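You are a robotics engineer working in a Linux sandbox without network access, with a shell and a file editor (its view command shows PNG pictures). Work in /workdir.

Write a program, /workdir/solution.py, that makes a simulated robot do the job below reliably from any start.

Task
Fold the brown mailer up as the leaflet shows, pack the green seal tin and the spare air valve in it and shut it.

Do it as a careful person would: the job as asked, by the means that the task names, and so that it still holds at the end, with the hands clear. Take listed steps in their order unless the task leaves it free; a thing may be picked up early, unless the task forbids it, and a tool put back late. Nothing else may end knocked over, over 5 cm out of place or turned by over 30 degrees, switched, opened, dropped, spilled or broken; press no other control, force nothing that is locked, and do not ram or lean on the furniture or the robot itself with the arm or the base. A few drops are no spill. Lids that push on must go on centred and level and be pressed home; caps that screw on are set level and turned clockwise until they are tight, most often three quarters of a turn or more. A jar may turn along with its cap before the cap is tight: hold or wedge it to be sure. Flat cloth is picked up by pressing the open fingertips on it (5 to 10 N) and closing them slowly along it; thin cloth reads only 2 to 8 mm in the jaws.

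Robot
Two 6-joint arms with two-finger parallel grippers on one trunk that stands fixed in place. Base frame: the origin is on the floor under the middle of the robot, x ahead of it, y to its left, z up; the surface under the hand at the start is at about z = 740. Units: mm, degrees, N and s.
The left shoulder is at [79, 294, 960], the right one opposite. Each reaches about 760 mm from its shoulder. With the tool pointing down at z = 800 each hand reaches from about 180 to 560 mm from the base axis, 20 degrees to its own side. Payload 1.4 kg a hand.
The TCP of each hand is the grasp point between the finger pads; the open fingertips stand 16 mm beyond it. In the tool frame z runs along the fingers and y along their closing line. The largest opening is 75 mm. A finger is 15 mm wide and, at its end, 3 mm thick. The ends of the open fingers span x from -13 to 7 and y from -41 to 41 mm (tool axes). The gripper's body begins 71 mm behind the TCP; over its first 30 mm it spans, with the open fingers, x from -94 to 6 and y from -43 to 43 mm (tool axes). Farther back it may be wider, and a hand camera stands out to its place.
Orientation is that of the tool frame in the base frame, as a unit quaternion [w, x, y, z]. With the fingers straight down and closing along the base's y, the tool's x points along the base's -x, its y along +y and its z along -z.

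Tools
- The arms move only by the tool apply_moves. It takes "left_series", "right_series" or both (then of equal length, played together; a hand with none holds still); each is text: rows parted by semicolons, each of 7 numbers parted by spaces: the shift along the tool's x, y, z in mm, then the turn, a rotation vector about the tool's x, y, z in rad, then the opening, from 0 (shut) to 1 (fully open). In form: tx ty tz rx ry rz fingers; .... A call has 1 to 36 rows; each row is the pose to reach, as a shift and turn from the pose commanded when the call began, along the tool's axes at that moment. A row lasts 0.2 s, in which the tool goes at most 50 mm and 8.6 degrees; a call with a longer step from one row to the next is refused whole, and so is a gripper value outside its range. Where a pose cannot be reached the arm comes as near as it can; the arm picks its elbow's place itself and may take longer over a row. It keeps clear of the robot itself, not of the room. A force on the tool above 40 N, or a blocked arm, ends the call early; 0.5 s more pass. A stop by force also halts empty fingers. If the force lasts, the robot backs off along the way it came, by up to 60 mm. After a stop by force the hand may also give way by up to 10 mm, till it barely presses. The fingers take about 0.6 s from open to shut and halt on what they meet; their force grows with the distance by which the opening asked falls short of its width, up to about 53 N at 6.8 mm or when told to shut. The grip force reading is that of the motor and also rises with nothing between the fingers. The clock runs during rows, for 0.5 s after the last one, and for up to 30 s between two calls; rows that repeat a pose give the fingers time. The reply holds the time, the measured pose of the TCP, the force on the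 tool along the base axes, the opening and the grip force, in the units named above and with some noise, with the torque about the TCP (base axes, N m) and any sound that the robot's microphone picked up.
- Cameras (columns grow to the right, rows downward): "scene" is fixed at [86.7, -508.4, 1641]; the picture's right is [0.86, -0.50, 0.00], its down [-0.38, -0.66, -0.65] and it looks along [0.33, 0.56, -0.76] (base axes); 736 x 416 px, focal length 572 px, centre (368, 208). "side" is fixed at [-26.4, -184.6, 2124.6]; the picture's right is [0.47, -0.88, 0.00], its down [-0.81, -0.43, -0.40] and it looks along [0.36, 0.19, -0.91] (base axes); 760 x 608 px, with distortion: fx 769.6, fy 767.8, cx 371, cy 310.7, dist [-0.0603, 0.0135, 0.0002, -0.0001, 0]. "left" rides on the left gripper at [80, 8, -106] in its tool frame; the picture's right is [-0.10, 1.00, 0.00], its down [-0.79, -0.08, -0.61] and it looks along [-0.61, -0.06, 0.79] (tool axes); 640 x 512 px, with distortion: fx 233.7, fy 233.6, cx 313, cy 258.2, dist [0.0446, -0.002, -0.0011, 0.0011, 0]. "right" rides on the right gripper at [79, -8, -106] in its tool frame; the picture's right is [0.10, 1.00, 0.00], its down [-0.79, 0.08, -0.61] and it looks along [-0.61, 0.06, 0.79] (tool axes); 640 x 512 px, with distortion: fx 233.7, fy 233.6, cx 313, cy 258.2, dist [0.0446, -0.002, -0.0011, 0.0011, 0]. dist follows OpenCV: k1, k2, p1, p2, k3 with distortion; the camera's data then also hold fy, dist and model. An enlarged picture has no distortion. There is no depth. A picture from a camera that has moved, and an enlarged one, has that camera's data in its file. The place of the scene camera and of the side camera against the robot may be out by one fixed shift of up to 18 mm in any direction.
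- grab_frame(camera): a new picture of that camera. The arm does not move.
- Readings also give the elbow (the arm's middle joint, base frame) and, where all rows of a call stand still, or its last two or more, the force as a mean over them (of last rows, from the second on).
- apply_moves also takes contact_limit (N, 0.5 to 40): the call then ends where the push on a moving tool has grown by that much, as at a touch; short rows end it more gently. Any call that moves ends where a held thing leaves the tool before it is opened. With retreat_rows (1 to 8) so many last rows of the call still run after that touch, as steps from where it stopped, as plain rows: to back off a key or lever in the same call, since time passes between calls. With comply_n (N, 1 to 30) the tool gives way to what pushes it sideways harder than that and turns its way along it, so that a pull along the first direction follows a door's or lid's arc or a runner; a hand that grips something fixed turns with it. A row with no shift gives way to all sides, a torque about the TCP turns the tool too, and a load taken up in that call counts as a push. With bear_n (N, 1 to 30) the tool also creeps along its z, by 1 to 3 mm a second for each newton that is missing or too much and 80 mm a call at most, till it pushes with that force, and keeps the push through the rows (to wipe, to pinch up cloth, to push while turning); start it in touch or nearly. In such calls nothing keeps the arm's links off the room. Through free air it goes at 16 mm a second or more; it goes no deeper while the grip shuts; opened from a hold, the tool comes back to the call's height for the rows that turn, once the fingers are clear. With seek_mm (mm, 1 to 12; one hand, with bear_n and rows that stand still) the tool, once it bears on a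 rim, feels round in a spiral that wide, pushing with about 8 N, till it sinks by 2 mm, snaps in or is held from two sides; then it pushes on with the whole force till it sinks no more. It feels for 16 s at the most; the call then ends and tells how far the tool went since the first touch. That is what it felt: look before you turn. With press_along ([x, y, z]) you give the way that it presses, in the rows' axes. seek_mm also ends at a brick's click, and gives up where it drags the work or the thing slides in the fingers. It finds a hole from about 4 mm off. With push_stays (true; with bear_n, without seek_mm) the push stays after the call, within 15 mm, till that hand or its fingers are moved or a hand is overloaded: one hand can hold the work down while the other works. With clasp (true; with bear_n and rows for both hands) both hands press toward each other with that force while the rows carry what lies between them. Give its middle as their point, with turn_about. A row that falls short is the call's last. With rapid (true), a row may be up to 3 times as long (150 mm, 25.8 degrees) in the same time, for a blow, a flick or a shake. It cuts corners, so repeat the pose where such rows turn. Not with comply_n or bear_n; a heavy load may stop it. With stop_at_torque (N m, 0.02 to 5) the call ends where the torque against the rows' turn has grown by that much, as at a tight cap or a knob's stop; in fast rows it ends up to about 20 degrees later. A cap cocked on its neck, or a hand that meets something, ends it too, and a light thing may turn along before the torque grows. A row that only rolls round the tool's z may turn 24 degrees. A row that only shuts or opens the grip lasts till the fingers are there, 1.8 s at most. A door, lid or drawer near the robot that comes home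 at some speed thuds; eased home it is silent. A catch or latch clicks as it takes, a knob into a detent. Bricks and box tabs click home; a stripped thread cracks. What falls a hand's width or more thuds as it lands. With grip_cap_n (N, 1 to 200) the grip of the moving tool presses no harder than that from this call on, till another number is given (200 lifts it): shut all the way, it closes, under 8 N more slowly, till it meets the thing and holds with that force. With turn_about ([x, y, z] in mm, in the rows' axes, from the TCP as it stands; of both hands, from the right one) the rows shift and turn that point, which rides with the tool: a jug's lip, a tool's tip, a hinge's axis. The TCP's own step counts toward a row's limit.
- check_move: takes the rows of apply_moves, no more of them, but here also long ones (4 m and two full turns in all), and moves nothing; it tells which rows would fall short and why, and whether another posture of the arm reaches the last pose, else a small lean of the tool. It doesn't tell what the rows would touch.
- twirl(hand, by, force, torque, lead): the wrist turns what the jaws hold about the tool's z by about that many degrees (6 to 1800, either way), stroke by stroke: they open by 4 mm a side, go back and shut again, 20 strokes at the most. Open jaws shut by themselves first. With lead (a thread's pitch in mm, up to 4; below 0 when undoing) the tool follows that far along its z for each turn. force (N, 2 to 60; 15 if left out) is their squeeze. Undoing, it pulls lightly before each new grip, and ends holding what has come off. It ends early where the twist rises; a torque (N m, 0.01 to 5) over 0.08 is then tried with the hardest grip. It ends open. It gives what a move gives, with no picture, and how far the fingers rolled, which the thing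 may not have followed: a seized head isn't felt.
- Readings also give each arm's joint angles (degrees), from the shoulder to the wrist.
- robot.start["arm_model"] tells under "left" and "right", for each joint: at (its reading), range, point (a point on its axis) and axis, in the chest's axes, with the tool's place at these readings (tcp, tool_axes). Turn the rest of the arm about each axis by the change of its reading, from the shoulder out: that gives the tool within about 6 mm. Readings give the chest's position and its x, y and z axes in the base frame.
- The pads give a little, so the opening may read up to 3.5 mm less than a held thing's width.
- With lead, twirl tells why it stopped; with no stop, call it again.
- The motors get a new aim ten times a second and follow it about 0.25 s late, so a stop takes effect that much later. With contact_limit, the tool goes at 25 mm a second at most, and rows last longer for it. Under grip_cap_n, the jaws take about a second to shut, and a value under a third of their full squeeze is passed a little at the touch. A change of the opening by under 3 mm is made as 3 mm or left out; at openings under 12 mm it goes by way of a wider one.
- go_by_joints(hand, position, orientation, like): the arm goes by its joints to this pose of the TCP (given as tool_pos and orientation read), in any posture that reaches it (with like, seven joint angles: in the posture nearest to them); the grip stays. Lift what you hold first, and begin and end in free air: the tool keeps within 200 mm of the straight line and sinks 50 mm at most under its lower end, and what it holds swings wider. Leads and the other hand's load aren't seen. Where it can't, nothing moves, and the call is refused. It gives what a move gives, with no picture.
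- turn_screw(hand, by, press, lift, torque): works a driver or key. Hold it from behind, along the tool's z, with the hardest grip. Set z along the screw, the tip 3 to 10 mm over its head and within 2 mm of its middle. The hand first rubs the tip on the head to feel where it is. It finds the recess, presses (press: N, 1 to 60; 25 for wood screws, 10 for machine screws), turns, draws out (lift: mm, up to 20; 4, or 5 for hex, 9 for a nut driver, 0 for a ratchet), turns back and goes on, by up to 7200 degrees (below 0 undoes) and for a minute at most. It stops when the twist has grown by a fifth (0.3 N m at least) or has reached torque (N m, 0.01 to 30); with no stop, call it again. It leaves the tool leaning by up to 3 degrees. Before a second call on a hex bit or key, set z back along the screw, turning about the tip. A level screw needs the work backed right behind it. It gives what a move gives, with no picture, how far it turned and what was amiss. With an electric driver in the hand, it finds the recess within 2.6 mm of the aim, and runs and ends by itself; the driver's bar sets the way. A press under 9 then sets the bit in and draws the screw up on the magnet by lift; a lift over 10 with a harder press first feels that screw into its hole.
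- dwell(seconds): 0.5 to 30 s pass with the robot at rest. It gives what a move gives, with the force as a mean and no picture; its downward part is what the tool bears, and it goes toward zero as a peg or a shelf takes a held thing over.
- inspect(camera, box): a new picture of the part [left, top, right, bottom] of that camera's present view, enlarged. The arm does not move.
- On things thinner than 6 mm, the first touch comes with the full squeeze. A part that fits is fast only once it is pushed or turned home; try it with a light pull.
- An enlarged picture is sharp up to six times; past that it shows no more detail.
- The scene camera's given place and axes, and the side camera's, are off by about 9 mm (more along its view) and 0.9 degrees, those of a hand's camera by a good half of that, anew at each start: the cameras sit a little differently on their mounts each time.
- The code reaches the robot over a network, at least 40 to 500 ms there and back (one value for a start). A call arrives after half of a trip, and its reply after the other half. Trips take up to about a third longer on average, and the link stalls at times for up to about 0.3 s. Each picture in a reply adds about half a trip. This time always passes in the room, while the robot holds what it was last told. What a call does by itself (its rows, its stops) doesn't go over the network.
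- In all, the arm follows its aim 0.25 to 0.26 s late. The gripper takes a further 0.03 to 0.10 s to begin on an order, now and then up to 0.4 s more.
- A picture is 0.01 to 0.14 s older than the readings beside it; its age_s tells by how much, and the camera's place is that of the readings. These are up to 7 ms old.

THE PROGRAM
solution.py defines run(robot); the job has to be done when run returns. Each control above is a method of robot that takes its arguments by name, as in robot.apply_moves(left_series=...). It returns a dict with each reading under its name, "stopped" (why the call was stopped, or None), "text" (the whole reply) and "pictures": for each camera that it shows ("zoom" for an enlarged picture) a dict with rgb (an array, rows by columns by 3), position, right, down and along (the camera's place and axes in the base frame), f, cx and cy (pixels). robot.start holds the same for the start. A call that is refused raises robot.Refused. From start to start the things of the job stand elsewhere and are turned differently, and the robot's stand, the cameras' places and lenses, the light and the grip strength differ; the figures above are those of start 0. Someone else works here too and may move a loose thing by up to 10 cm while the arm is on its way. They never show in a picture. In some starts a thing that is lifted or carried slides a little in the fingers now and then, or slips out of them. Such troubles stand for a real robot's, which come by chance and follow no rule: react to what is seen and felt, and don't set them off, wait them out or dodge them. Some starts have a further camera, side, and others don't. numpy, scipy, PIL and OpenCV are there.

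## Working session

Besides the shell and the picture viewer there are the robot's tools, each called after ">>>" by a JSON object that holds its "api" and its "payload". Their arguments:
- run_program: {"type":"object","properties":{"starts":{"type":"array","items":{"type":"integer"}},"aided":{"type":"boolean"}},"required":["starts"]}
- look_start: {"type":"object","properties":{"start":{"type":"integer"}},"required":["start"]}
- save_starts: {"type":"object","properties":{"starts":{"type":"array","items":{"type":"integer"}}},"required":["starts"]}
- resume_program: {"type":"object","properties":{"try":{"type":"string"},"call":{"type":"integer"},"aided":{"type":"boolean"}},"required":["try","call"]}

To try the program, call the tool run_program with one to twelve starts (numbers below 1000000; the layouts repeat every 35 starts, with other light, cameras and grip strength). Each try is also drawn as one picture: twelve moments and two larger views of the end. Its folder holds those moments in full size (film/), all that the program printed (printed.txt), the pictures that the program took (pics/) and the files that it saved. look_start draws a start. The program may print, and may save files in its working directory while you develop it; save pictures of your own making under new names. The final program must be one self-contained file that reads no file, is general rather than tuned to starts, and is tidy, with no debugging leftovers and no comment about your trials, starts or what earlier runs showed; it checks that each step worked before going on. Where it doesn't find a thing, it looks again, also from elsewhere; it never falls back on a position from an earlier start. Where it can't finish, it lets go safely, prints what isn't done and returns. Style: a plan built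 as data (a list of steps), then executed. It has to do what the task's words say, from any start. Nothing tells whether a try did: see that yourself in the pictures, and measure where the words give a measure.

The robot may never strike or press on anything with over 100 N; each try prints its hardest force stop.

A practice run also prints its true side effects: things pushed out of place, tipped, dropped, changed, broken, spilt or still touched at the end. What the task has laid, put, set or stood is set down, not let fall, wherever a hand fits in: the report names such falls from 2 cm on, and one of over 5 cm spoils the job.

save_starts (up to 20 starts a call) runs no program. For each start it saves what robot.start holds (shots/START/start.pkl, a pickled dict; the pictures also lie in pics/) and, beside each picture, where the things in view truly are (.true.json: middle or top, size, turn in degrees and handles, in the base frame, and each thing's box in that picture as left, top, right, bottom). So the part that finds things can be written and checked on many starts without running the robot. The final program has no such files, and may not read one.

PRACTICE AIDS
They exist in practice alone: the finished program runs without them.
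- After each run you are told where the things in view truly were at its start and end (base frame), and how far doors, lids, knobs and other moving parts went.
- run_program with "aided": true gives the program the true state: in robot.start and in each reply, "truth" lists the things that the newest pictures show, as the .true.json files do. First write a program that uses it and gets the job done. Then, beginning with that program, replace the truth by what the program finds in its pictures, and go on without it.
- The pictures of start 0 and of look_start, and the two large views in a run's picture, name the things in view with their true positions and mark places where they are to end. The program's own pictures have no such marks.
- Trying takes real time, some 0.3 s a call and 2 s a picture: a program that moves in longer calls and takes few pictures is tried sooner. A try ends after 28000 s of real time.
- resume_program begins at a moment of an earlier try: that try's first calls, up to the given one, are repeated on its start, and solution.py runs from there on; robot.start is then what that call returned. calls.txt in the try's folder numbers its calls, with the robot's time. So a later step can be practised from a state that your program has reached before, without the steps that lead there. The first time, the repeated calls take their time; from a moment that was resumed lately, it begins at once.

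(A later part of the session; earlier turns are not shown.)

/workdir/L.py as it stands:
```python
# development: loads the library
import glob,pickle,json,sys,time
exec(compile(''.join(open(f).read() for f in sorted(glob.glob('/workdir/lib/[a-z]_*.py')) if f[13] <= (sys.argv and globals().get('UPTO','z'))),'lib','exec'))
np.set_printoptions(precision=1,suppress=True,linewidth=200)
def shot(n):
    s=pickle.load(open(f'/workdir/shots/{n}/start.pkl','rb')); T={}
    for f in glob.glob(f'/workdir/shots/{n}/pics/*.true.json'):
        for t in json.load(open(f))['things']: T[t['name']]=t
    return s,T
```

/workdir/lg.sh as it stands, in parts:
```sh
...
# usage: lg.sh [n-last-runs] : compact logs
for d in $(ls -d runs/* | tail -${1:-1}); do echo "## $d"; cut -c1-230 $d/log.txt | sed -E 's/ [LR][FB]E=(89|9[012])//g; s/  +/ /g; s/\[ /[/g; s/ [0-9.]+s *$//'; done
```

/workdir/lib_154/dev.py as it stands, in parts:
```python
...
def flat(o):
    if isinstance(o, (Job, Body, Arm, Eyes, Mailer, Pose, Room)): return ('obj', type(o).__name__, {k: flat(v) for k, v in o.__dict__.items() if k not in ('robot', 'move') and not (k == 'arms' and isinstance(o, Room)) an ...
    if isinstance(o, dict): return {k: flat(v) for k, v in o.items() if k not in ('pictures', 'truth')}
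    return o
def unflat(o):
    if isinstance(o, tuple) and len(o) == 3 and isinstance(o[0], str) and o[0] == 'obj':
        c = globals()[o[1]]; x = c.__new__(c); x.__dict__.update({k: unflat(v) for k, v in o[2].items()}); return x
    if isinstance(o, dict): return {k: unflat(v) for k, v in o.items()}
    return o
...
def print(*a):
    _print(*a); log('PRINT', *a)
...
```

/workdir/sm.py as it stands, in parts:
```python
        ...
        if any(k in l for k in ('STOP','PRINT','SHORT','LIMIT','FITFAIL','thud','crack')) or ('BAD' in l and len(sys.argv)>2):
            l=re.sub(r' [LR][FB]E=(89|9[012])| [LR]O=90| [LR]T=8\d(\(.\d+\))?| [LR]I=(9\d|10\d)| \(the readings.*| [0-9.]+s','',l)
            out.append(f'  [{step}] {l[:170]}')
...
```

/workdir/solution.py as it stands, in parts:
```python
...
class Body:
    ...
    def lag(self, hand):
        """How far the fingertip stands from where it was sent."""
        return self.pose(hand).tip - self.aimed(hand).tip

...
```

>>> {"api": "run_program", "payload": {"starts": [15,16,20,21,24,27], "aided": true}}

```text
start 15: the program ran to its end; ended at 1186 s after 655 calls; force stops 1, the hardest at 40 N; side effects: none; picture: runs/156_start15/film.png
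truly, at the start (base frame, mm): brown mailer middle [469.0, 28.0, 741.0], turned -122.0 degrees; green seal tin middle [503.0, 329.0, 748.0], turned 103.0 degrees; brown mailer inside top [472.0, 26.0, 743.0], turned -122.0 degrees; spare air valve middle [429.0, -306.0, 749.0], turned 146.0 degrees; brown mailer right front ear middle [341.0, -25.0, 741.0], turned to -0.0 degrees (shut 90.0, open 0.0); brown mailer right inner wall middle [368.0, -134.0, 741.0], turned to -0.0 degrees (shut 90.0, open 0.0); brown mailer right wall top middle [386.0, -106.0, 741.0], turned to -0.0 degrees (shut 90.0, open 0.0); brown mailer right outer wall middle [404.0, -77.0, 741.0], turned to -0.0 degrees (shut 90.0, open 0.0); brown mailer front wall middle [399.0, 71.0, 741.0], turned to 0.0 degrees (shut 90.0, open 0.0); brown mailer right back ear middle [478.0, -110.0, 741.0], turned to 0.0 degrees (shut 90.0, open 0.0); brown mailer back wall middle [539.0, -15.0, 741.0], turned to -0.0 degrees (shut 90.0, open 0.0); brown mailer right lid wing middle [552.0, -146.0, 741.0], turned to 0.0 degrees (shut 90.0, open 0.0); brown mailer left front ear middle [460.0, 166.0, 741.0], turned to -0.0 degrees (shut 90.0, open 0.0); brown mailer lid middle [607.0, -58.0, 741.0], turned to -0.0 degrees (shut 90.0, open 0.0); brown mailer left outer wall middle [534.0, 133.0, 741.0], turned to -0.0 degrees (shut 90.0, open 0.0)
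truly, at the end (base frame, mm): brown mailer middle [516.0, -62.0, 741.0], turned -140.0 degrees; green seal tin middle [551.0, -63.0, 751.0], turned 52.0 degrees; spare air valve middle [494.0, -93.0, 752.0], turned 137.0 degrees; brown mailer front wall middle [483.0, -23.0, 772.0], turned to 91.1 degrees (shut 90.0, open 0.0); brown mailer left front ear middle [567.0, 18.0, 770.0], turned to 89.5 degrees (shut 90.0, open 0.0); brown mailer left wall top middle [585.0, -4.0, 803.0], turned to 82.8 degrees (shut 90.0, open 0.0); brown mailer left inner wall middle [582.0, -6.0, 774.0], turned to 96.5 degrees (shut 90.0, open 0.0); brown mailer left outer wall middle [588.0, -1.0, 772.0], turned to 89.6 degrees (shut 90.0, open 0.0); brown mailer left lid wing middle [584.0, -18.0, 838.0], turned to 93.8 degrees (shut 90.0, open 0.0); brown mailer tuck flap middle [515.0, -60.0, 917.0], turned to 0.6 degrees (shut 90.0, open 0.0); brown mailer right front ear middle [429.0, -98.0, 770.0], turned to 89.5 degrees (shut 90.0, open 0.0); brown mailer lid middle [536.0, -85.0, 848.0], turned to 25.2 degrees (shut 90.0, open 0.0); brown mailer left back ear middle [604.0, -26.0, 771.0], turned to 89.5 degrees (shut 90.0, open 0.0); brown mailer right lid wing middle [462.0, -122.0, 838.0], turned to 95.1 degrees (shut 90.0, open 0.0); brown mailer right wall top middle [447.0, -120.0, 803.0], turned to 83.2 degrees (shut 90.0, open 0.0); brown mailer right inner wall middle [450.0, -118.0, 774.0], turned to 96.1 degrees (shut 90.0, open 0.0)
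truly, parts that move: brown mailer right front ear turns from 90 (shut) to 0 (open) degrees: -0 at the start, -19.6 to 165.5 on the way, 89.5 at the end; brown mailer right inner wall turns from 90 (shut) to 0 (open) degrees: -0 at the start, -0.1 to 110.3 on the way, 96.1 at the end; brown mailer right wall top turns from 90 (shut) to 0 (open) degrees: -0 at the start, -0.1 to 98.5 on the way, 83.2 at the end; brown mailer right outer wall turns from 90 (shut) to 0 (open) degrees: -0 at the start, -1.5 to 90.4 on the way, 89.6 at the end; brown mailer front wall turns from 90 (shut) to 0 (open) degrees: 0 at the start, -4.3 to 145.1 on the way, 91.1 at the end; brown mailer right back ear turns from 90 (shut) to 0 (open) degrees: 0 at the start, -0.2 to 154.3 on the way, 89.5 at the end; brown mailer back wall turns from 90 (shut) to 0 (open) degrees: -0 at the start, -0 to 136.4 on the way, 89.8 at the end; brown mailer right lid wing turns from 90 (shut) to 0 (open) degrees: 0 at the start, -0.7 to 162.1 on the way, 95.1 at the end
raise the right side: the side flap has not come up
locking the right side: injected
raise the left side: stopped in row 1 (right hand): the force on the tool passed its limit at 40 N (the readings are from after the stop); the commanded pose is now the measured one
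raise the left side: the side wall is not in the jaws
locking the left side: injected
fold the tuck flap: injected
fold the tuck flap: the side wall is not in the jaws
fold the tuck flap: the side wall is not in the jaws
NOT DONE 17 fold the tuck flap

start 16: the program ran to its end; ended at 790 s after 542 calls; force stops 1, the hardest at 62 N; side effects: none; picture: runs/156_start16/film.png
truly, at the start (base frame, mm): brown mailer middle [403.0, -91.0, 741.0], turned -87.0 degrees; green seal tin middle [362.0, 218.0, 748.0], turned -40.0 degrees; brown mailer inside top [407.0, -91.0, 743.0], turned -87.0 degrees; spare air valve middle [377.0, -400.0, 749.0], turned -174.0 degrees; brown mailer right front ear middle [329.0, -208.0, 741.0], turned to -0.0 degrees (shut 90.0, open 0.0); brown mailer right inner wall middle [414.0, -281.0, 741.0], turned to -0.0 degrees (shut 90.0, open 0.0); brown mailer right wall top middle [412.0, -249.0, 741.0], turned to -0.0 degrees (shut 90.0, open 0.0); brown mailer right outer wall middle [410.0, -215.0, 741.0], turned to -0.0 degrees (shut 90.0, open 0.0); brown mailer left front ear middle [316.0, 17.0, 741.0], turned to -0.0 degrees (shut 90.0, open 0.0); brown mailer right back ear middle [490.0, -199.0, 741.0], turned to 0.0 degrees (shut 90.0, open 0.0); brown mailer left wall top middle [394.0, 67.0, 741.0], turned to -0.0 degrees (shut 90.0, open 0.0); brown mailer left inner wall middle [392.0, 100.0, 741.0], turned to -0.0 degrees (shut 90.0, open 0.0); brown mailer left outer wall middle [396.0, 33.0, 741.0], turned to -0.0 degrees (shut 90.0, open 0.0); brown mailer front wall middle [321.0, -96.0, 741.0], turned to 0.0 degrees (shut 90.0, open 0.0); brown mailer left back ear middle [477.0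, 26.0, 741.0], turned to 0.0 degrees (shut 90.0, open 0.0); brown mailer back wall middle [485.0, -86.0, 741.0], turned to -0.0 degrees (shut 90.0, open 0.0)
truly, at the end (base frame, mm): brown mailer middle [396.0, -193.0, 741.0], turned -87.0 degrees; green seal tin middle [396.0, 284.0, 748.0], turned -58.0 degrees; brown mailer inside top [400.0, -193.0, 743.0], turned -87.0 degrees; spare air valve middle [376.0, -480.0, 749.0], turned 178.0 degrees; brown mailer right wall top middle [401.0, -283.0, 802.0], turned to 91.3 degrees (shut 90.0, open 0.0); brown mailer right front ear middle [371.0, -285.0, 771.0], turned to 89.7 degrees (shut 90.0, open 0.0); brown mailer left front ear middle [361.0, -109.0, 771.0], turned to 98.5 degrees (shut 90.0, open 0.0); brown mailer right inner wall middle [401.0, -280.0, 773.0], turned to 88.0 degrees (shut 90.0, open 0.0); brown mailer right outer wall middle [401.0, -287.0, 772.0], turned to 89.5 degrees (shut 90.0, open 0.0); brown mailer left wall top middle [388.0, -57.0, 788.0], turned to 33.1 degrees (shut 90.0, open 0.0); brown mailer right lid wing middle [455.0, -294.0, 853.0], turned to 0.1 degrees (shut 90.0, open 0.0); brown mailer left inner wall middle [389.0, -79.0, 773.0], turned to 140.1 degrees (shut 90.0, open 0.0); brown mailer left lid wing middle [443.0, -86.0, 852.0], turned to 1.2 degrees (shut 90.0, open 0.0); brown mailer left outer wall middle [389.0, -79.0, 763.0], turned to 45.4 degrees (shut 90.0, open 0.0); brown mailer right back ear middle [430.0, -282.0, 771.0], turned to 89.5 degrees (shut 90.0, open 0.0); brown mailer left back ear middle [420.0, -105.0, 771.0], turned to 98.9 degrees (shut 90.0, open 0.0)
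truly, parts that move: brown mailer right front ear turns from 90 (shut) to 0 (open) degrees: -0 at the start, -21.8 to 163.9 on the way, 89.7 at the end; brown mailer right inner wall turns from 90 (shut) to 0 (open) degrees: -0 at the start, -0.1 to 110.1 on the way, 88 at the end; brown mailer right wall top turns from 90 (shut) to 0 (open) degrees: -0 at the start, -0.1 to 98.8 on the way, 91.3 at the end; brown mailer right outer wall turns from 90 (shut) to 0 (open) degrees: -0 at the start, -1.9 to 90.4 on the way, 89.5 at the end; brown mailer left front ear turns from 90 (shut) to 0 (open) degrees: -0 at the start, -21.8 to 168.7 on the way, 98.5 at the end; brown mailer right back ear turns from 90 (shut) to 0 (open) degrees: 0 at the start, -0.1 to 157.6 on the way, 89.5 at the end; brown mailer left wall top turns from 90 (shut) to 0 (open) degrees: -0 at the start, -16.4 to 99.3 on the way, 33.1 at the end; brown mailer left inner wall turns from 90 (shut) to 0 (open) degrees: -0 at the start, -0 to 154.6 on the way, 140.1 at the end
make room: the tin: the tin is not in the jaws
raise the right side: the side flap has not come up
locking the right side: injected
locking the right side: stopped in row 4 (right hand): the force on the tool passed its limit at 62 N (the readings are from after the stop); the commanded pose is now the measured one
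raise the left side: the side flap has not come up
locking the left side: injected
locking the left side: the inner wall does not come up to the outer one
locking the left side: the inner wall does not come up to the outer one
locking the left side: the inner wall does not come up to the outer one
roll the left side in and lock it: the side wall's tab has not clicked
NOT DONE 12 roll the left side in and lock it

start 20: the program ran to its end; ended at 1120 s after 720 calls; force stops 1, the hardest at 41 N; side effects: none; picture: runs/156_start20/film.png
truly, at the start (base frame, mm): brown mailer middle [322.0, 16.0, 741.0], turned 44.0 degrees; green seal tin middle [316.0, 313.0, 748.0], turned -160.0 degrees; brown mailer inside top [320.0, 19.0, 743.0], turned 44.0 degrees; spare air valve middle [352.0, -162.0, 749.0], turned 10.0 degrees; brown mailer right lid wing middle [283.0, 205.0, 741.0], turned to 0.0 degrees (shut 90.0, open 0.0); brown mailer right back ear middle [346.0, 152.0, 741.0], turned to 0.0 degrees (shut 90.0, open 0.0); brown mailer lid middle [209.0, 132.0, 741.0], turned to -0.0 degrees (shut 90.0, open 0.0); brown mailer right wall top middle [435.0, 126.0, 741.0], turned to -0.0 degrees (shut 90.0, open 0.0); brown mailer right outer wall middle [411.0, 103.0, 741.0], turned to -0.0 degrees (shut 90.0, open 0.0); brown mailer right inner wall middle [459.0, 149.0, 741.0], turned to -0.0 degrees (shut 90.0, open 0.0); brown mailer back wall middle [265.0, 75.0, 741.0], turned to -0.0 degrees (shut 90.0, open 0.0); brown mailer tuck flap middle [155.0, 187.0, 741.0], turned to -0.0 degrees (shut 90.0, open 0.0); leaflet middle [536.0, 449.0, 873.0], turned -81.0 degrees; brown mailer right front ear middle [459.0, 37.0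, 741.0], turned to -0.0 degrees (shut 90.0, open 0.0); brown mailer left lid wing middle [134.0, 59.0, 741.0], turned to 0.0 degrees (shut 90.0, open 0.0); brown mailer left back ear middle [186.0, -5.0, 741.0], turned to 0.0 degrees (shut 90.0, open 0.0)
truly, at the end (base frame, mm): brown mailer middle [435.0, -64.0, 741.0], turned -131.0 degrees; green seal tin middle [450.0, -43.0, 751.0], turned -156.0 degrees; brown mailer inside top [438.0, -67.0, 743.0], turned -131.0 degrees; spare air valve middle [413.0, -89.0, 752.0], turned -41.0 degrees; brown mailer left front ear middle [473.0, 22.0, 770.0], turned to 89.5 degrees (shut 90.0, open 0.0); brown mailer front wall middle [396.0, -31.0, 772.0], turned to 91.2 degrees (shut 90.0, open 0.0); brown mailer left wall top middle [494.0, 4.0, 803.0], turned to 80.1 degrees (shut 90.0, open 0.0); brown mailer left inner wall middle [492.0, 1.0, 774.0], turned to 99.1 degrees (shut 90.0, open 0.0); brown mailer left outer wall middle [496.0, 6.0, 772.0], turned to 89.6 degrees (shut 90.0, open 0.0); brown mailer left lid wing middle [498.0, -10.0, 839.0], turned to 88.9 degrees (shut 90.0, open 0.0); brown mailer right lid wing middle [391.0, -133.0, 839.0], turned to 93.6 degrees (shut 90.0, open 0.0); brown mailer tuck flap middle [436.0, -65.0, 919.0], turned to -1.0 degrees (shut 90.0, open 0.0); brown mailer left back ear middle [516.0, -16.0, 771.0], turned to 89.5 degrees (shut 90.0, open 0.0); brown mailer lid middle [459.0, -85.0, 848.0], turned to 24.1 degrees (shut 90.0, open 0.0); brown mailer right wall top middle [376.0, -132.0, 803.0], turned to 86.4 degrees (shut 90.0, open 0.0); brown mailer right front ear middle [354.0, -114.0, 770.0], turned to 89.5 degrees (shut 90.0, open 0.0)
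truly, parts that move: brown mailer right lid wing turns from 90 (shut) to 0 (open) degrees: 0 at the start, 0 to 160.5 on the way, 93.6 at the end; brown mailer right back ear turns from 90 (shut) to 0 (open) degrees: 0 at the start, -0.1 to 148.5 on the way, 89.4 at the end; brown mailer lid turns from 90 (shut) to 0 (open) degrees: -0 at the start, -1 to 33 on the way, 24.1 at the end; brown mailer right wall top turns from 90 (shut) to 0 (open) degrees: -0 at the start, -0.1 to 98.2 on the way, 86.4 at the end; brown mailer right outer wall turns from 90 (shut) to 0 (open) degrees: -0 at the start, -1.2 to 90.4 on the way, 89.6 at the end; brown mailer right inner wall turns from 90 (shut) to 0 (open) degrees: -0 at the start, -0.1 to 111 on the way, 92.9 at the end; brown mailer back wall turns from 90 (shut) to 0 (open) degrees: -0 at the start, -0 to 135.9 on the way, 89.5 at the end; brown mailer tuck flap turns from 90 (shut) to 0 (open) degrees: -0 at the start, -1 to 0.3 on the way, -1 at the end
raise the right side: the side flap has not come up
locking the right side: injected
raise the left side: stopped in row 1 (right hand): the force on the tool passed its limit at 41 N (the readings are from after the stop); the commanded pose is now the measured one
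raise the left side: the side wall is not in the jaws
locking the left side: injected
fold the tuck flap: injected
fold the tuck flap: the flap is not in the jaws
fold the tuck flap: the side wall is not in the jaws
NOT DONE 17 fold the tuck flap

start 21: the program ran to its end; ended at 634 s after 382 calls; force stops 2, the hardest at 52 N; side effects: none; picture: runs/156_start21/film.png
truly, at the start (base frame, mm): brown mailer middle [329.0, 74.0, 741.0], turned -108.0 degrees; green seal tin middle [417.0, 387.0, 748.0], turned -47.0 degrees; brown mailer inside top [333.0, 73.0, 743.0], turned -108.0 degrees; spare air valve middle [565.0, -144.0, 749.0], turned 9.0 degrees; brown mailer right inner wall middle [270.0, -108.0, 741.0], turned to -0.0 degrees (shut 90.0, open 0.0); brown mailer right wall top middle [280.0, -76.0, 741.0], turned to -0.0 degrees (shut 90.0, open 0.0); leaflet middle [626.0, 452.0, 873.0], turned -84.0 degrees; brown mailer left inner wall middle [388.0, 255.0, 741.0], turned to -0.0 degrees (shut 90.0, open 0.0); brown mailer right back ear middle [371.0, -58.0, 741.0], turned to 0.0 degrees (shut 90.0, open 0.0); brown mailer right outer wall middle [291.0, -44.0, 741.0], turned to -0.0 degrees (shut 90.0, open 0.0); brown mailer right lid wing middle [451.0, -76.0, 741.0], turned to 0.0 degrees (shut 90.0, open 0.0); brown mailer left wall top middle [378.0, 224.0, 741.0], turned to -0.0 degrees (shut 90.0, open 0.0); brown mailer left front ear middle [287.0, 206.0, 741.0], turned to -0.0 degrees (shut 90.0, open 0.0)
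truly, at the end (base frame, mm): brown mailer middle [428.0, 2.0, 741.0], turned -90.0 degrees; green seal tin middle [417.0, 387.0, 748.0], turned -47.0 degrees; brown mailer inside top [432.0, 2.0, 743.0], turned -90.0 degrees; spare air valve middle [396.0, -416.0, 749.0], turned 2.0 degrees; brown mailer left front ear middle [394.0, 91.0, 773.0], turned to 91.4 degrees (shut 90.0, open 0.0); brown mailer right inner wall middle [428.0, -110.0, 803.0], turned to 95.2 degrees (shut 90.0, open 0.0); brown mailer right front ear middle [394.0, -85.0, 773.0], turned to 98.9 degrees (shut 90.0, open 0.0); brown mailer right wall top middle [428.0, -136.0, 788.0], turned to 15.0 degrees (shut 90.0, open 0.0); brown mailer left back ear middle [464.0, 92.0, 775.0], turned to 88.9 degrees (shut 90.0, open 0.0); brown mailer front wall middle [372.0, 2.0, 771.0], turned to 82.0 degrees (shut 90.0, open 0.0); brown mailer right outer wall middle [428.0, -113.0, 763.0], turned to 45.8 degrees (shut 90.0, open 0.0); brown mailer left outer wall middle [427.0, 126.0, 742.0], turned to 0.7 degrees (shut 90.0, open 0.0); brown mailer right back ear middle [465.0, -85.0, 775.0], turned to 98.8 degrees (shut 90.0, open 0.0); brown mailer left wall top middle [427.0, 160.0, 742.0], turned to -0.0 degrees (shut 90.0, open 0.0); brown mailer left lid wing middle [507.0, 106.0, 849.0], turned to 1.2 degrees (shut 90.0, open 0.0); brown mailer right lid wing middle [508.0, -102.0, 849.0], turned to 0.1 degrees (shut 90.0, open 0.0)
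truly, parts that move: brown mailer right inner wall turns from 90 (shut) to 0 (open) degrees: -0 at the start, -0.1 to 157.2 on the way, 95.2 at the end; brown mailer right wall top turns from 90 (shut) to 0 (open) degrees: -0 at the start, -14.6 to 98.6 on the way, 15 at the end; brown mailer left inner wall turns from 90 (shut) to 0 (open) degrees: -0 at the start, -0 to -0 on the way, -0 at the end; brown mailer right back ear turns from 90 (shut) to 0 (open) degrees: 0 at the start, -0.1 to 168.4 on the way, 98.8 at the end; brown mailer right outer wall turns from 90 (shut) to 0 (open) degrees: -0 at the start, -1.9 to 89.8 on the way, 45.8 at the end; brown mailer right lid wing turns from 90 (shut) to 0 (open) degrees: 0 at the start, 0 to 0.1 on the way, 0.1 at the end; brown mailer left wall top turns from 90 (shut) to 0 (open) degrees: -0 at the start, -0 to -0 on the way, -0 at the end; brown mailer left front ear turns from 90 (shut) to 0 (open) degrees: -0 at the start, -20.9 to 165 on the way, 91.4 at the end
raise the right side: the side flap has not come up
locking the right side: injected
locking the right side: stopped in row 4 (right hand): the force on the tool passed its limit at 52 N (the readings are from after the stop); the commanded pose is now the measured one
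locking the right side: stopped in row 4 (right hand): the force on the tool passed its limit at 50 N (the readings are from after the stop); the commanded pose is now the measured one
locking the right side: the inner wall does not come up to the outer one
roll the right side in and lock it: the side wall's tab has not clicked
NOT DONE 10 roll the right side in and lock it

start 24: the program ran to its end; ended at 1238 s after 698 calls; force stops 0; side effects: none; picture: runs/156_start24/film.png
truly, at the start (base frame, mm): brown mailer middle [364.0, 32.0, 741.0], turned 26.0 degrees; green seal tin middle [476.0, 313.0, 748.0], turned -151.0 degrees; brown mailer inside top [363.0, 36.0, 743.0], turned 26.0 degrees; spare air valve middle [350.0, -280.0, 749.0], turned -175.0 degrees; brown mailer left front ear middle [298.0, -89.0, 741.0], turned to -0.0 degrees (shut 90.0, open 0.0); brown mailer right lid wing middle [388.0, 224.0, 741.0], turned to 0.0 degrees (shut 90.0, open 0.0); brown mailer lid middle [294.0, 179.0, 741.0], turned to -0.0 degrees (shut 90.0, open 0.0); brown mailer back wall middle [329.0, 106.0, 741.0], turned to -0.0 degrees (shut 90.0, open 0.0); brown mailer right back ear middle [431.0, 154.0, 741.0], turned to 0.0 degrees (shut 90.0, open 0.0); brown mailer left outer wall middle [253.0, -22.0, 741.0], turned to -0.0 degrees (shut 90.0, open 0.0); brown mailer left wall top middle [222.0, -36.0, 741.0], turned to -0.0 degrees (shut 90.0, open 0.0); brown mailer front wall middle [400.0, -41.0, 741.0], turned to 0.0 degrees (shut 90.0, open 0.0); brown mailer tuck flap middle [261.0, 248.0, 741.0], turned to -0.0 degrees (shut 90.0, open 0.0); brown mailer left inner wall middle [192.0, -50.0, 741.0], turned to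 -0.0 degrees (shut 90.0, open 0.0); brown mailer right outer wall middle [476.0, 86.0, 741.0], turned to -0.0 degrees (shut 90.0, open 0.0); brown mailer right wall top middle [507.0, 101.0, 741.0], turned to -0.0 degrees (shut 90.0, open 0.0)
truly, at the end (base frame, mm): brown mailer middle [513.0, -73.0, 741.0], turned -144.0 degrees; green seal tin middle [547.0, -76.0, 751.0], turned 162.0 degrees; brown mailer inside top [515.0, -76.0, 743.0], turned -144.0 degrees; spare air valve middle [494.0, -101.0, 752.0], turned 126.0 degrees; brown mailer front wall middle [483.0, -32.0, 772.0], turned to 91.1 degrees (shut 90.0, open 0.0); brown mailer left front ear middle [568.0, 3.0, 770.0], turned to 89.5 degrees (shut 90.0, open 0.0); brown mailer left wall top middle [585.0, -20.0, 803.0], turned to 82.6 degrees (shut 90.0, open 0.0); brown mailer left inner wall middle [582.0, -22.0, 774.0], turned to 96.7 degrees (shut 90.0, open 0.0); brown mailer left lid wing middle [583.0, -33.0, 838.0], turned to 94.1 degrees (shut 90.0, open 0.0); brown mailer left outer wall middle [588.0, -18.0, 772.0], turned to 89.6 degrees (shut 90.0, open 0.0); brown mailer tuck flap middle [511.0, -70.0, 917.0], turned to 0.7 degrees (shut 90.0, open 0.0); brown mailer right front ear middle [424.0, -104.0, 770.0], turned to 89.5 degrees (shut 90.0, open 0.0); brown mailer lid middle [531.0, -97.0, 848.0], turned to 25.8 degrees (shut 90.0, open 0.0); brown mailer left back ear middle [603.0, -43.0, 771.0], turned to 89.5 degrees (shut 90.0, open 0.0); brown mailer right wall top middle [440.0, -127.0, 803.0], turned to 90.1 degrees (shut 90.0, open 0.0); brown mailer right lid wing middle [454.0, -129.0, 838.0], turned to 94.6 degrees (shut 90.0, open 0.0)
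truly, parts that move: brown mailer left front ear turns from 90 (shut) to 0 (open) degrees: -0 at the start, -19.2 to 165.6 on the way, 89.5 at the end; brown mailer right lid wing turns from 90 (shut) to 0 (open) degrees: 0 at the start, 0 to 161.2 on the way, 94.6 at the end; brown mailer lid turns from 90 (shut) to 0 (open) degrees: -0 at the start, -1.1 to 27.1 on the way, 25.8 at the end; brown mailer back wall turns from 90 (shut) to 0 (open) degrees: -0 at the start, -0 to 136.6 on the way, 89.8 at the end; brown mailer right back ear turns from 90 (shut) to 0 (open) degrees: 0 at the start, -0.1 to 155.7 on the way, 89.4 at the end; brown mailer left outer wall turns from 90 (shut) to 0 (open) degrees: -0 at the start, -1.4 to 90.4 on the way, 89.6 at the end; brown mailer left wall top turns from 90 (shut) to 0 (open) degrees: -0 at the start, -0.1 to 99.2 on the way, 82.6 at the end; brown mailer front wall turns from 90 (shut) to 0 (open) degrees: 0 at the start, -3.4 to 145 on the way, 91.1 at the end
raise the right side: the mailer has slipped
locking the right side: injected
raise the left side: the side flap has not come up
locking the left side: injected
fold the tuck flap: injected
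fold the tuck flap: the side wall is not in the jaws
fold the tuck flap: the side wall is not in the jaws
NOT DONE 17 fold the tuck flap

start 27: the program ran to its end; ended at 1114 s after 677 calls; force stops 0; side effects: none; picture: runs/156_start27/film.png
truly, at the start (base frame, mm): brown mailer middle [319.0, 9.0, 741.0], turned -111.0 degrees; green seal tin middle [302.0, 305.0, 748.0], turned 34.0 degrees; brown mailer inside top [323.0, 8.0, 743.0], turned -111.0 degrees; spare air valve middle [460.0, -228.0, 749.0], turned 169.0 degrees; brown mailer left front ear middle [284.0, 143.0, 741.0], turned to -0.0 degrees (shut 90.0, open 0.0); brown mailer left outer wall middle [363.0, 125.0, 741.0], turned to -0.0 degrees (shut 90.0, open 0.0); brown mailer left wall top middle [375.0, 157.0, 741.0], turned to -0.0 degrees (shut 90.0, open 0.0); brown mailer left inner wall middle [387.0, 188.0, 741.0], turned to -0.0 degrees (shut 90.0, open 0.0); brown mailer front wall middle [243.0, 38.0, 741.0], turned to 0.0 degrees (shut 90.0, open 0.0); brown mailer left back ear middle [434.0, 86.0, 741.0], turned to 0.0 degrees (shut 90.0, open 0.0); brown mailer back wall middle [396.0, -20.0, 741.0], turned to -0.0 degrees (shut 90.0, open 0.0); brown mailer left lid wing middle [508.0, 49.0, 741.0], turned to 0.0 degrees (shut 90.0, open 0.0); brown mailer right front ear middle [204.0, -67.0, 741.0], turned to -0.0 degrees (shut 90.0, open 0.0); brown mailer right outer wall middle [275.0, -107.0, 741.0], turned to -0.0 degrees (shut 90.0, open 0.0); brown mailer lid middle [471.0, -48.0, 741.0], turned to -0.0 degrees (shut 90.0, open 0.0); brown mailer right back ear middle [355.0, -124.0, 741.0], turned to 0.0 degrees (shut 90.0, open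 0.0)
truly, at the end (base frame, mm): brown mailer middle [503.0, -55.0, 741.0], turned -139.0 degrees; green seal tin middle [515.0, -32.0, 751.0], turned 30.0 degrees; brown mailer inside top [506.0, -58.0, 743.0], turned -139.0 degrees; spare air valve middle [468.0, -69.0, 752.0], turned 130.0 degrees; brown mailer left lid wing middle [572.0, -8.0, 839.0], turned to 88.3 degrees (shut 90.0, open 0.0); brown mailer left front ear middle [552.0, 26.0, 770.0], turned to 89.5 degrees (shut 90.0, open 0.0); brown mailer left wall top middle [571.0, 4.0, 803.0], turned to 80.9 degrees (shut 90.0, open 0.0); brown mailer front wall middle [470.0, -17.0, 772.0], turned to 91.0 degrees (shut 90.0, open 0.0); brown mailer left inner wall middle [568.0, 2.0, 774.0], turned to 98.4 degrees (shut 90.0, open 0.0); brown mailer tuck flap middle [502.0, -54.0, 918.0], turned to 0.8 degrees (shut 90.0, open 0.0); brown mailer left outer wall middle [574.0, 7.0, 772.0], turned to 89.6 degrees (shut 90.0, open 0.0); brown mailer lid middle [524.0, -78.0, 848.0], turned to 24.6 degrees (shut 90.0, open 0.0); brown mailer left back ear middle [590.0, -17.0, 771.0], turned to 89.5 degrees (shut 90.0, open 0.0); brown mailer right lid wing middle [450.0, -116.0, 839.0], turned to 94.8 degrees (shut 90.0, open 0.0); brown mailer back wall middle [537.0, -94.0, 772.0], turned to 89.9 degrees (shut 90.0, open 0.0); brown mailer right front ear middle [417.0, -93.0, 770.0], turned to 89.5 degrees (shut 90.0, open 0.0)
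truly, parts that move: brown mailer left front ear turns from 90 (shut) to 0 (open) degrees: -0 at the start, -21.4 to 165.6 on the way, 89.5 at the end; brown mailer left outer wall turns from 90 (shut) to 0 (open) degrees: -0 at the start, -1.4 to 90.4 on the way, 89.6 at the end; brown mailer left wall top turns from 90 (shut) to 0 (open) degrees: -0 at the start, -0 to 99.6 on the way, 80.9 at the end; brown mailer left inner wall turns from 90 (shut) to 0 (open) degrees: -0 at the start, -0 to 110.5 on the way, 98.4 at the end; brown mailer front wall turns from 90 (shut) to 0 (open) degrees: 0 at the start, -4.1 to 145.8 on the way, 91 at the end; brown mailer left back ear turns from 90 (shut) to 0 (open) degrees: 0 at the start, -0.2 to 155.4 on the way, 89.5 at the end; brown mailer back wall turns from 90 (shut) to 0 (open) degrees: -0 at the start, -0 to 136.6 on the way, 89.9 at the end; brown mailer left lid wing turns from 90 (shut) to 0 (open) degrees: 0 at the start, 0 to 161.4 on the way, 88.3 at the end
raise the right side: the side flap has not come up
locking the right side: injected
raise the left side: the side flap has not come up
locking the left side: injected
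fold the tuck flap: injected
fold the tuck flap: the side wall is not in the jaws
fold the tuck flap: the side wall is not in the jaws
NOT DONE 17 fold the tuck flap
```

```bash
cd /workdir; for s in 15 16; do echo "#### $s"; sed -n '/== 9 /,$p' runs/156_start$s/log.txt | sed -E 's/ +/ /g; s/ [LR][FB]E=(89|9[012])//g' | grep -v "find\| == 1[3-6]" | cut -c1-170 | head -64; done
```

```text
#### 15
 260 511 == 9 raise the right side
 260 511 INJECT raiseright
 269 528 likeliest right outer (0, 40, 85) [ 0. -20873. -20094.] true 0.8
 269 528 PRINT raise the right side: the side flap has not come up
 278 542 loc raise_side:1686 [416 -2 -88] err [0 1 0] RO=1(+0) mis 0.02 
 280 542 loc hold_front:1200 [416 -2 -88] err [0 1 0] mis 0.02 
 287 554 loc hold_front:1210 [418 -2 -89] err [0 2 0] front=85 mis 0.02 
 301 575 loc square_walls:1667 [418 -1 -89] err [-1 0 0] front=86 back=90(-1) mis 0.04 
 304 578 loc square_walls:1667 [418 3 -88] err [-1 0 -1] front=86 back=88(-1) mis 0.04 
 315 596 loc square_walls:1678 [419 3 -89] err [-1 1 0] front=86 back=88(-1) mis 0.02 
 325 614 likeliest right outer (0, 40, 85) [-26683. -10908. 0.] true 85.0
 325 614 == 10 roll the right side in and lock it
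 328 618 loc roll_side:1707 [417 5 -91] err [-1 1 0] RFE=97 front=86 mis 0.05 
 331 624 INJECT strokeright
 331 624 PRINT locking the right side: injected
 336 631 loc retake_side:1715 [417 4 -91] err [-1 2 -1] RI=28 RT=56 front=86 back=88(-1) mis 0.07 
 351 654 loc straighten_walls:1739 [427 5 -88] err [-2 2 0] RFE=97 RI=34 RT=56 front=84 back=89(-1) mis 0.07 
 366 688 HEAR stroke_side:1758 heard: click
 370 696 == 11 raise the left side
 370 696 INJECT raiseleft
 373 699 loc raise_side:1686 [424 10 -89] err [ 0 0 -1] LO=1(-0) mis 0.01 
 375 699 loc hold_side:1229 [424 10 -89] err [ 0 0 -1] mis 0.01 
 379 710 STOP hold_side:1232 stopped in row 1 (right hand): the force on the tool passed its limit at 40 N (the readings are from after the
 380 711 PRINT raise the left side: stopped in row 1 (right hand): the force on the tool passed its limit at 40 N (the readings are from after the stop); the commanded po
 392 727 loc raise_side:1686 [ 432 15 -100] err [0 1 0] front=88 LO=0(+0) mis 0.01 
 394 727 loc hold_side:1229 [ 432 15 -100] err [0 1 0] front=88 mis 0.01 
 399 741 PRINT raise the left side: the side wall is not in the jaws
 408 754 loc raise_side:1686 [466 18 -89] err [ 0 -1 0] LO=-0(+0) mis 0.02 
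 411 756 loc hold_side:1229 [466 18 -89] err [ 1 -1 0] mis 0.02 
 422 774 loc carry:1173 [ 416 -126 -87] err [-3 -1 -1] front=91 mis 0.03 
 434 794 likeliest left outer (0, 40, 85) [-41049. -17061. 0.] true 86.1
 434 794 == 12 roll the left side in and lock it
 437 798 loc roll_side:1707 [ 413 -126 -87] err [-3 -1 0] front=91 mis 0.03 
 440 804 INJECT strokeleft
 440 804 PRINT locking the left side: injected
 445 811 loc retake_side:1715 [ 413 -126 -86] err [-2 0 -1] front=91 back=89(-0) LT=57 LI=29 mis 0.08 BAD
 445 811 loc retake_side:1715 [ 413 -126 -86] err [-2 0 -1] front=91 back=89(-0) LT=57 LI=29 mis 0.08 BAD
 449 828 STOP lock_side:1773 stopped in row 2 (left hand): the held thing left the tool; the commanded pose is now the measured one
 454 837 HEAR stroke_side:1758 heard: click
 463 850 loc bring:1178 [ 416 -128 -86] err [-2 0 0] mis 0.01 
 465 850 loc hold_side:1229 [ 416 -128 -86] err [-2 0 0] mis 0.01 
 475 869 loc carry:1173 [414 -1 -90] err [-2 1 0] front=90 mis 0.01 
 480 877 loc bring:1184 [414 -1 -90] err [-1 1 0] mis 0.01 
 500 910 loc put_in:1427 [414 -1 -90] err [-1 0 0] front=90 mis 0.00 
 513 934 loc bring:1178 [414 -1 -90] err [-1 0 0] mis 0.01 
 534 968 loc put_in:1427 [414 -1 -90] err [-1 0 0] front=90 mis 0.01 
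 548 993 loc bring:1178 [414 -1 -90] err [-1 0 0] mis 0.01 
 567 1038 likeliest right wing (0, 15, 92) [-1311. -874. 0.] true 95.3
 569 1038 loc bring:1178 [415 -3 -89] err [-1 1 0] RW=95 mis 0.01 
 588 1084 likeliest left wing (0, 15, 92) [-1566. -1121. 0.] true 95.3
 588 1084 == 17 fold the tuck flap
 588 1084 INJECT flap
 590 1084 loc bring:1178 [416 -3 -90] err [0 1 0] RW=95 LW=95 mis 0.01 
 592 1084 loc hold_side:1229 [416 -3 -90] err [0 1 0] RW=95 LW=95 mis 0.01 
 604 1106 loc carry:1173 [ 437 -15 -110] err [-2 1 0] front=90 RW=95 LW=86 mis 0.02 
 609 1113 loc bring:1184 [ 439 -16 -111] err [ 0 0 -1] RW=95 lid=1(-1) flap=0(+2) mis 0.02 
 613 1125 PRINT fold the tuck flap: injected
 622 1136 loc bring:1178 [ 446 -19 -112] err [-1 -1 0] RW=95 lid=26(+1) flap=-1(-0) mis 0.02 
 624 1136 loc hold_side:1229 [ 446 -19 -112] err [-1 -1 0] RW=95 mis 0.02 
 631 1150 PRINT fold the tuck flap: the side wall is not in the jaws
 640 1162 loc bring:1178 [ 476 -37 -123] err [-2 -1 0] front=91 RW=95 lid=25(-0) flap=1(-0) mis 0.02 
 642 1162 loc hold_side:1229 [ 476 -37 -123] err [-1 0 0] front=91 RW=95 mis 0.02 
 649 1176 PRINT fold the tuck flap: the side wall is not in the jaws
 655 1186 PRINT NOT DONE 17 fold the tuck flap
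#### 16
 295 442 == 9 raise the right side
 295 442 INJECT raiseright
 307 458 likeliest right outer (0, 40, 85) [ 0. -20751. -21407.] true 0.7
 307 458 PRINT raise the right side: the side flap has not come up
 316 469 loc raise_side:1686 [416 -8 -91] err [-2 -2 0] RO=1(+0) mis 0.03 
 318 469 loc hold_front:1200 [416 -8 -91] err [-2 -1 0] mis 0.03 
 328 478 loc hold_front:1210 [416 -8 -91] err [-3 1 0] front=86 mis 0.02 
 342 495 loc square_walls:1667 [416 -8 -91] err [-3 -2 0] front=86 back=89(-1) mis 0.07 BAD
 342 495 loc square_walls:1667 [416 -8 -91] err [-3 -2 0] front=86 back=89(-1) mis 0.07 BAD
 353 511 loc square_walls:1678 [416 -10 -92] err [-4 3 0] front=86 back=89(-1) mis 0.03 
 365 526 likeliest right outer (0, 40, 85) [-28010. -11232. 0.] true 83.7
 365 526 == 10 roll the right side in and lock it
 368 530 loc roll_side:1707 [413 -6 -93] err [-4 1 0] RFE=96 front=86 mis 0.06 
 371 534 INJECT strokeright
 371 534 PRINT locking the right side: injected
 376 540 loc retake_side:1715 [413 -7 -94] err [-4 2 0] RI=28 RT=55 front=86 back=89(-1) mis 0.07 BAD
 376 540 loc retake_side:1715 [413 -7 -94] err [-4 2 0] RI=28 RT=55 front=86 back=89(-1) mis 0.07 BAD
 378 546 STOP straighten_walls:1726 stopped in row 4 (right hand): the force on the tool passed its limit at 62 N (the readings are from after the
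 379 546 PRINT locking the right side: stopped in row 4 (right hand): the force on the tool passed its limit at 62 N (the readings are from after the stop); the commanded
 385 552 loc retake_side:1715 [415 -7 -93] err [-5 3 -1] RFE=96 RI=32 RT=55 front=87 back=89(-1) mis 0.07 BAD
 385 552 loc retake_side:1715 [415 -7 -93] err [-5 3 -1] RFE=96 RI=32 RT=55 front=87 back=89(-1) mis 0.07 BAD
 400 571 loc straighten_walls:1739 [415 -8 -93] err [-5 0 -1] RFE=96 RI=27 front=89 back=90(-0) mis 0.07 
 417 603 HEAR stroke_side:1758 heard: click
 421 609 == 11 raise the left side
 421 609 INJECT raiseleft
 425 613 loc raise_side:1686 [415 -9 -93] err [-2 -1 0] LO=1(+0) mis 0.02 
 427 613 loc hold_side:1229 [415 -9 -93] err [-2 -1 0] mis 0.02 
 439 628 loc carry:1173 [ 397 -187 -86] err [ 0 -2 0] front=88 mis 0.02 
 448 642 likeliest left outer (0, 40, 85) [ 0. -21794. -20597.] true 0.4
 448 642 PRINT raise the left side: the side flap has not come up
 457 653 loc raise_side:1686 [ 394 -187 -85] err [ 2 0 -1] LO=0(+0) mis 0.02 
 459 653 loc hold_side:1229 [ 394 -187 -85] err [ 2 -1 -1] mis 0.02 
 473 674 likeliest left outer (0, 40, 85) [-35671. -15588. 0.] true 86.9
 473 674 == 12 roll the left side in and lock it
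 476 677 loc roll_side:1707 [ 393 -189 -86] err [-2 -1 0] front=88 mis 0.03 
 479 682 INJECT strokeleft
 479 682 PRINT locking the left side: injected
 484 688 loc retake_side:1715 [ 393 -189 -85] err [ 0 -2 -1] LT=56 LI=26 front=89 back=89(-0) mis 0.09 BAD
 484 688 loc retake_side:1715 [ 393 -189 -85] err [ 0 -2 -1] LT=56 LI=26 front=89 back=89(-0) mis 0.09 BAD
 489 704 STOP lock_side:1773 stopped in row 3 (left hand): the held thing left the tool; the commanded pose is now the measured one
 492 707 PRINT locking the left side: the inner wall does not come up to the outer one
 498 714 loc retake_side:1715 [ 393 -187 -84] err [ 0 -5 -2] LI=132 front=89 back=89(-0) mis 0.06 
 513 743 PRINT locking the left side: the inner wall does not come up to the outer one
 518 748 loc retake_side:1715 [ 395 -190 -86] err [ 0 -3 -1] LI=138 front=88 back=89(+0) mis 0.05 
 523 763 STOP lock_side:1773 stopped in row 3 (left hand): the held thing left the tool; the commanded pose is now the measured one
 525 765 STOP stroke_side:1749 stopped in row 3 (left hand): the held thing left the tool; the commanded pose is now the measured one
 535 780 PRINT locking the left side: the inner wall does not come up to the outer one
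 536 782 PRINT roll the left side in and lock it: the side wall's tab has not clicked
 542 790 PRINT NOT DONE 12 roll the left side in and lock it
```

```bash
cd /workdir; sed -n '1230,1233p;1724,1727p' runs/156_start16/solution.py; for s in 20 21; do echo "#### $s"; sed -n '/== 10 /,/== 12/p' runs/156_start$s/log.txt | sed -E 's/ +/ /g; s/ [LR][FB]E=(89|9[012])//g' | cut -c1-130 | head -24; done; cat > /tmp/c.py <<'E'
exec(open('/workdir/L.py').read())
import glob,pickle
exec(open('/workdir/lib/dev.py').read().split("def flat(o)")[1].join(["def flat(o)",""]).split("def checkpoint")[0])
for s in (15,16,20,21,24,27):
  for k in (9,10,11,12,13):
    try: J=unflat(pickle.load(open(f'/workdir/runs/156_start{s}/ck_{k}.pkl','rb'))[1])
    except FileNotFoundError: continue
    print(s,k,[(J.body.arms[h].trim.round(1), J.body.arms[h].adrift, J.body.lag(h).round()) for h in HANDS])
E
python3 /tmp/c.py
```

```text
        self.move({hand: side_grip(m, hand, 100, 30, y=-56)}, step=30, swing=True)
        self.move({hand: side_grip(m, hand, 36, 30)}, step=12, grip_cap_n=FULL_GRIP)
        self.body.settle(hand)
        self.move({hand: side_grip(m, hand, 36)}, hold=3, grip_cap_n=25)
        clear_of_front = front_grip(m, hand, 85, 40, up=75).moved(m.axes @ (35 * SIDE[hand], -10, 0))
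        self.move({hand: clear_of_front}, step=35, swing=True)
        self.move({hand: front_grip(m, hand, 85, 40)}, step=15)
        body.settle(hand)
#### 20
 378 618 == 10 roll the right side in and lock it
 381 621 loc roll_side:1707 [413 -14 -89] err [ 1 5 -1] RFE=96 front=86 mis 0.05 
 384 626 INJECT strokeright
 384 626 PRINT locking the right side: injected
 389 632 loc retake_side:1715 [413 -14 -90] err [1 5 0] RT=55 RI=30 back=88(-1) front=86 mis 0.07 
 404 652 loc straighten_walls:1739 [427 -12 -85] err [1 5 0] RT=55 RI=35 back=89(-1) RFE=96 LFE=88 front=83 mis 0.06 
 412 670 HEAR stroke_side:1758 heard: click
 416 677 == 11 raise the left side
 416 677 INJECT raiseleft
 419 680 loc raise_side:1686 [427 -11 -85] err [2 4 0] LBE=88 LO=1(-0) mis 0.01 
 421 680 loc hold_side:1229 [427 -11 -85] err [2 5 0] LBE=88 mis 0.01 
 426 689 STOP hold_side:1232 stopped in row 1 (right hand): the force on the tool passed its limit at 41 N (the readings are from 
 427 690 PRINT raise the left side: stopped in row 1 (right hand): the force on the tool passed its limit at 41 N (the readings ar
 439 703 loc raise_side:1686 [461 -10 -98] err [ 3 6 -1] LO=0(-0) front=88 mis 0.02 
 443 706 loc hold_side:1229 [461 -10 -98] err [ 3 6 -1] front=88 mis 0.02 
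 448 716 PRINT raise the left side: the side wall is not in the jaws
 457 727 loc raise_side:1686 [496 -9 -87] err [2 7 0] LBE=88 LO=0(-0) front=91 mis 0.02 BAD
 459 727 loc hold_side:1229 [496 -9 -87] err [2 7 0] LBE=88 front=91 mis 0.02 BAD
 471 745 loc carry:1173 [ 400 -142 -91] err [6 2 0] front=91 mis 0.03 
 482 761 likeliest left outer (0, 40, 85) [-44559. -19976. 0.] true 88.3
 482 761 == 12 roll the left side in and lock it
#### 21
 320 542 == 10 roll the right side in and lock it
 323 546 loc roll_side:1707 [424 0 -91] err [-3 1 0] front=86 RFE=97 mis 0.04 
 326 551 INJECT strokeright
 326 551 PRINT locking the right side: injected
 331 557 loc retake_side:1715 [423 0 -92] err [-1 1 1] RI=28 RT=56 front=86 back=89(-1) mis 0.06 
 333 561 STOP straighten_walls:1726 stopped in row 4 (right hand): the force on the tool passed its limit at 52 N (the readings ar
 334 562 PRINT locking the right side: stopped in row 4 (right hand): the force on the tool passed its limit at 52 N (the readings
 340 568 loc retake_side:1715 [424 0 -91] err [-2 1 0] RI=31 RT=56 front=86 back=89(-1) RFE=97 mis 0.06 
 342 572 STOP straighten_walls:1726 stopped in row 4 (right hand): the force on the tool passed its limit at 50 N (the readings ar
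 343 573 PRINT locking the right side: stopped in row 4 (right hand): the force on the tool passed its limit at 50 N (the readings
 349 579 loc retake_side:1715 [428 4 -90] err [-2 0 0] RI=32 RT=56 front=87 back=89(-1) RFE=97 mis 0.06 
 360 595 loc straighten_walls:1739 [428 2 -90] err [-3 -1 0] RI=28 front=90 back=90(-0) RFE=97 mis 0.06 
 375 623 PRINT locking the right side: the inner wall does not come up to the outer one
 376 624 PRINT roll the right side in and lock it: the side wall's tab has not clicked
 382 634 PRINT NOT DONE 10 roll the right side in and lock it
15 9 [(array([-0.1, -0.3, -0.1,  0.5,  0. ,  0. ]), False, array([-3.,  1., -0.])), (array([ 0.2, -0.1, -0.1, -0. , -0. ,  0.1]), False, array([ 1., -2.,  1.]))]
15 10 [(array([ 0.1, -0.1,  0.1, -0.4,  0. ,  0. ]), False, array([ 1.,  0., -1.])), (array([-0. ,  0.1, -0.1, -0.2, -0.1,  0.1]), False, array([0., 1., 2.]))]
15 11 [(array([ 0.1, -0.1,  0.1, -0.4,  0. ,  0. ]), False, array([ 4., -1.,  5.])), (array([ 0.4,  0.9,  0.4, -2.5,  2.5, -0.5]), False, array([-2., 10., -6.]))]
15 12 [(array([ 0.1,  0.1,  0.1, -0.3, -0. ,  0. ]), False, array([ 2., -1.,  2.])), (array([-0.1, -0.1,  0.1, -0.2,  0.1, -0.3]), False, array([-4., -2., -2.]))]
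15 13 [(array([ 0.1,  0.1,  0.1, -0.3, -0. ,  0. ]), True, array([ 1., -0.,  0.])), (array([-0.1, -0.1,  0.1, -0.2,  0.1, -0.3]), True, array([4., 1., 2.]))]
16 9 [(array([-0. ,  0.3, -0. ,  0.2,  0. , -0. ]), False, array([-0.,  1., -2.])), (array([ 0.1,  0.1,  0.1, -0.2,  0. , -0. ]), False, array([-1., -0., -1.]))]
16 10 [(array([ 0. , -0. ,  0.1, -0.5,  0. , -0. ]), False, array([-1.,  4., -1.])), (array([-0.2,  0. ,  0.1, -0.6, -0.1,  0.1]), False, array([-1., -1.,  1.]))]
16 11 [(array([ 0. , -0. ,  0.1, -0.5,  0. , -0. ]), True, array([ 5., -3.,  3.])), (array([-0.2,  0.1, -0. , -0. , -0.1, -0.2]), False, array([ 2., -2.,  1.]))]
16 12 [(array([-0.2, -0. ,  0.1, -0.6,  0.2, -0. ]), False, array([ 2., -4.,  5.])), (array([-0.1,  0.1, -0. , -0.2, -0.1, -0.2]), False, array([-2., -1., -2.]))]
20 9 [(array([ 0. , -0. , -0.4,  0. ,  0. , -0.1]), False, array([-2.,  1., -1.])), (array([ 0. , -0. , -0.1, -0.2, -0. ,  0.1]), False, array([ 1., -2., -1.]))]
20 10 [(array([-0. , -0. , -0.4,  0.2,  0. , -0.1]), False, array([-2.,  0., -2.])), (array([-0.1, -0. , -0.1, -0.2, -0. ,  0.1]), False, array([ 0., -1.,  2.]))]
20 11 [(array([-0. , -0. , -0.4,  0.2,  0. , -0.1]), False, array([ 4., -3.,  4.])), (array([-0. ,  0.8,  0. , -2.5,  2. , -1.1]), False, array([ 1.,  5., -4.]))]
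20 12 [(array([-0.2,  0.1, -0.4, -0.6,  0. , -0.1]), False, array([ 3., -6.,  4.])), (array([ 0.1,  0.2,  0. , -0.3,  0.2,  0.1]), False, array([-2.,  1., -1.]))]
20 13 [(array([-0.2,  0.1, -0.4, -0.6,  0. , -0.1]), False, array([ 1., -3.,  2.])), (array([ 0.1,  0.2,  0. , -0.3,  0.2,  0.1]), True, array([5., 2., 1.]))]
21 9 [(array([ 0.1, -0.1,  0.1, -0.1,  0. ,  0. ]), False, array([-1., -0., -2.])), (array([-0.1,  0. , -0. , -0. , -0.1,  0.1]), False, array([ 1., -3., -1.]))]
21 10 [(array([ 0.1, -0.1,  0.1, -0.3,  0. ,  0. ]), False, array([ 2.,  1., -2.])), (array([ 0.1, -0. ,  0.2, -0.4, -0.1,  0.3]), False, array([-3.,  1.,  1.]))]
24 9 [(array([ 0.2,  0.1, -0.2, -0.2,  0. ,  0. ]), False, array([ 0.,  1., -1.])), (array([ 0.3, -0.2,  0.4, -0.7,  0. , -0.1]), False, array([-0., -0., -1.]))]
24 10 [(array([ 0.1,  0.1, -0.2, -0.3,  0. ,  0. ]), False, array([-1., -0., -2.])), (array([ 0.2, -0. ,  0.4, -0.4, -0.1, -0. ]), False, array([-3.,  2., -2.]))]
24 11 [(array([ 0.1,  0.1, -0.2, -0.3,  0. ,  0. ]), True, array([ 5., -2.,  2.])), (array([ 0. , -0. ,  0.2, -0.4, -0.1, -0. ]), True, array([-0., -3., -2.]))]
24 12 [(array([-0. , -0.1, -0.2, -0.1,  0. ,  0. ]), False, array([ 3., -3.,  4.])), (array([-0.1, -0. ,  0. ,  0. , -0. , -0. ]), False, array([-4., -2., -2.]))]
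24 13 [(array([-0. , -0.1, -0.2, -0.1,  0. ,  0. ]), True, array([ 1., -1.,  3.])), (array([-0.1, -0. ,  0. ,  0. , -0. , -0. ]), True, array([ 6., -2.,  3.]))]
27 9 [(array([ 0. ,  0.1, -0.2,  0.1,  0. , -0. ]), False, array([-0.,  1., -1.])), (array([-0. ,  0.1,  0. , -0.3, -0. , -0. ]), False, array([-0., -2., -1.]))]
27 10 [(array([-0. ,  0.1, -0.1, -0. , -0.1, -0. ]), False, array([-1.,  1., -1.])), (array([ 0. ,  0.1, -0. ,  0.1, -0. , -0.1]), False, array([-3.,  1., -0.]))]
27 11 [(array([-0. ,  0.1, -0.1, -0. , -0.1, -0. ]), False, array([ 4., -2.,  2.])), (array([ 0.1,  0. , -0. ,  0.1, -0. ,  0.1]), False, array([-3., -1., -1.]))]
27 12 [(array([-0.1,  0.3, -0.1,  0.2,  0. , -0. ]), False, array([ 0., -3.,  1.])), (array([ 0. ,  0.1, -0.1,  0.1, -0. ,  0.1]), False, array([-5., -1., -2.]))]
27 13 [(array([-0.1,  0.3, -0.1,  0.2,  0. , -0. ]), True, array([-1.,  1., -2.])), (array([ 0. ,  0.1, -0.1,  0.1, -0. ,  0.1]), True, array([ 4., -1.,  2.]))]
```

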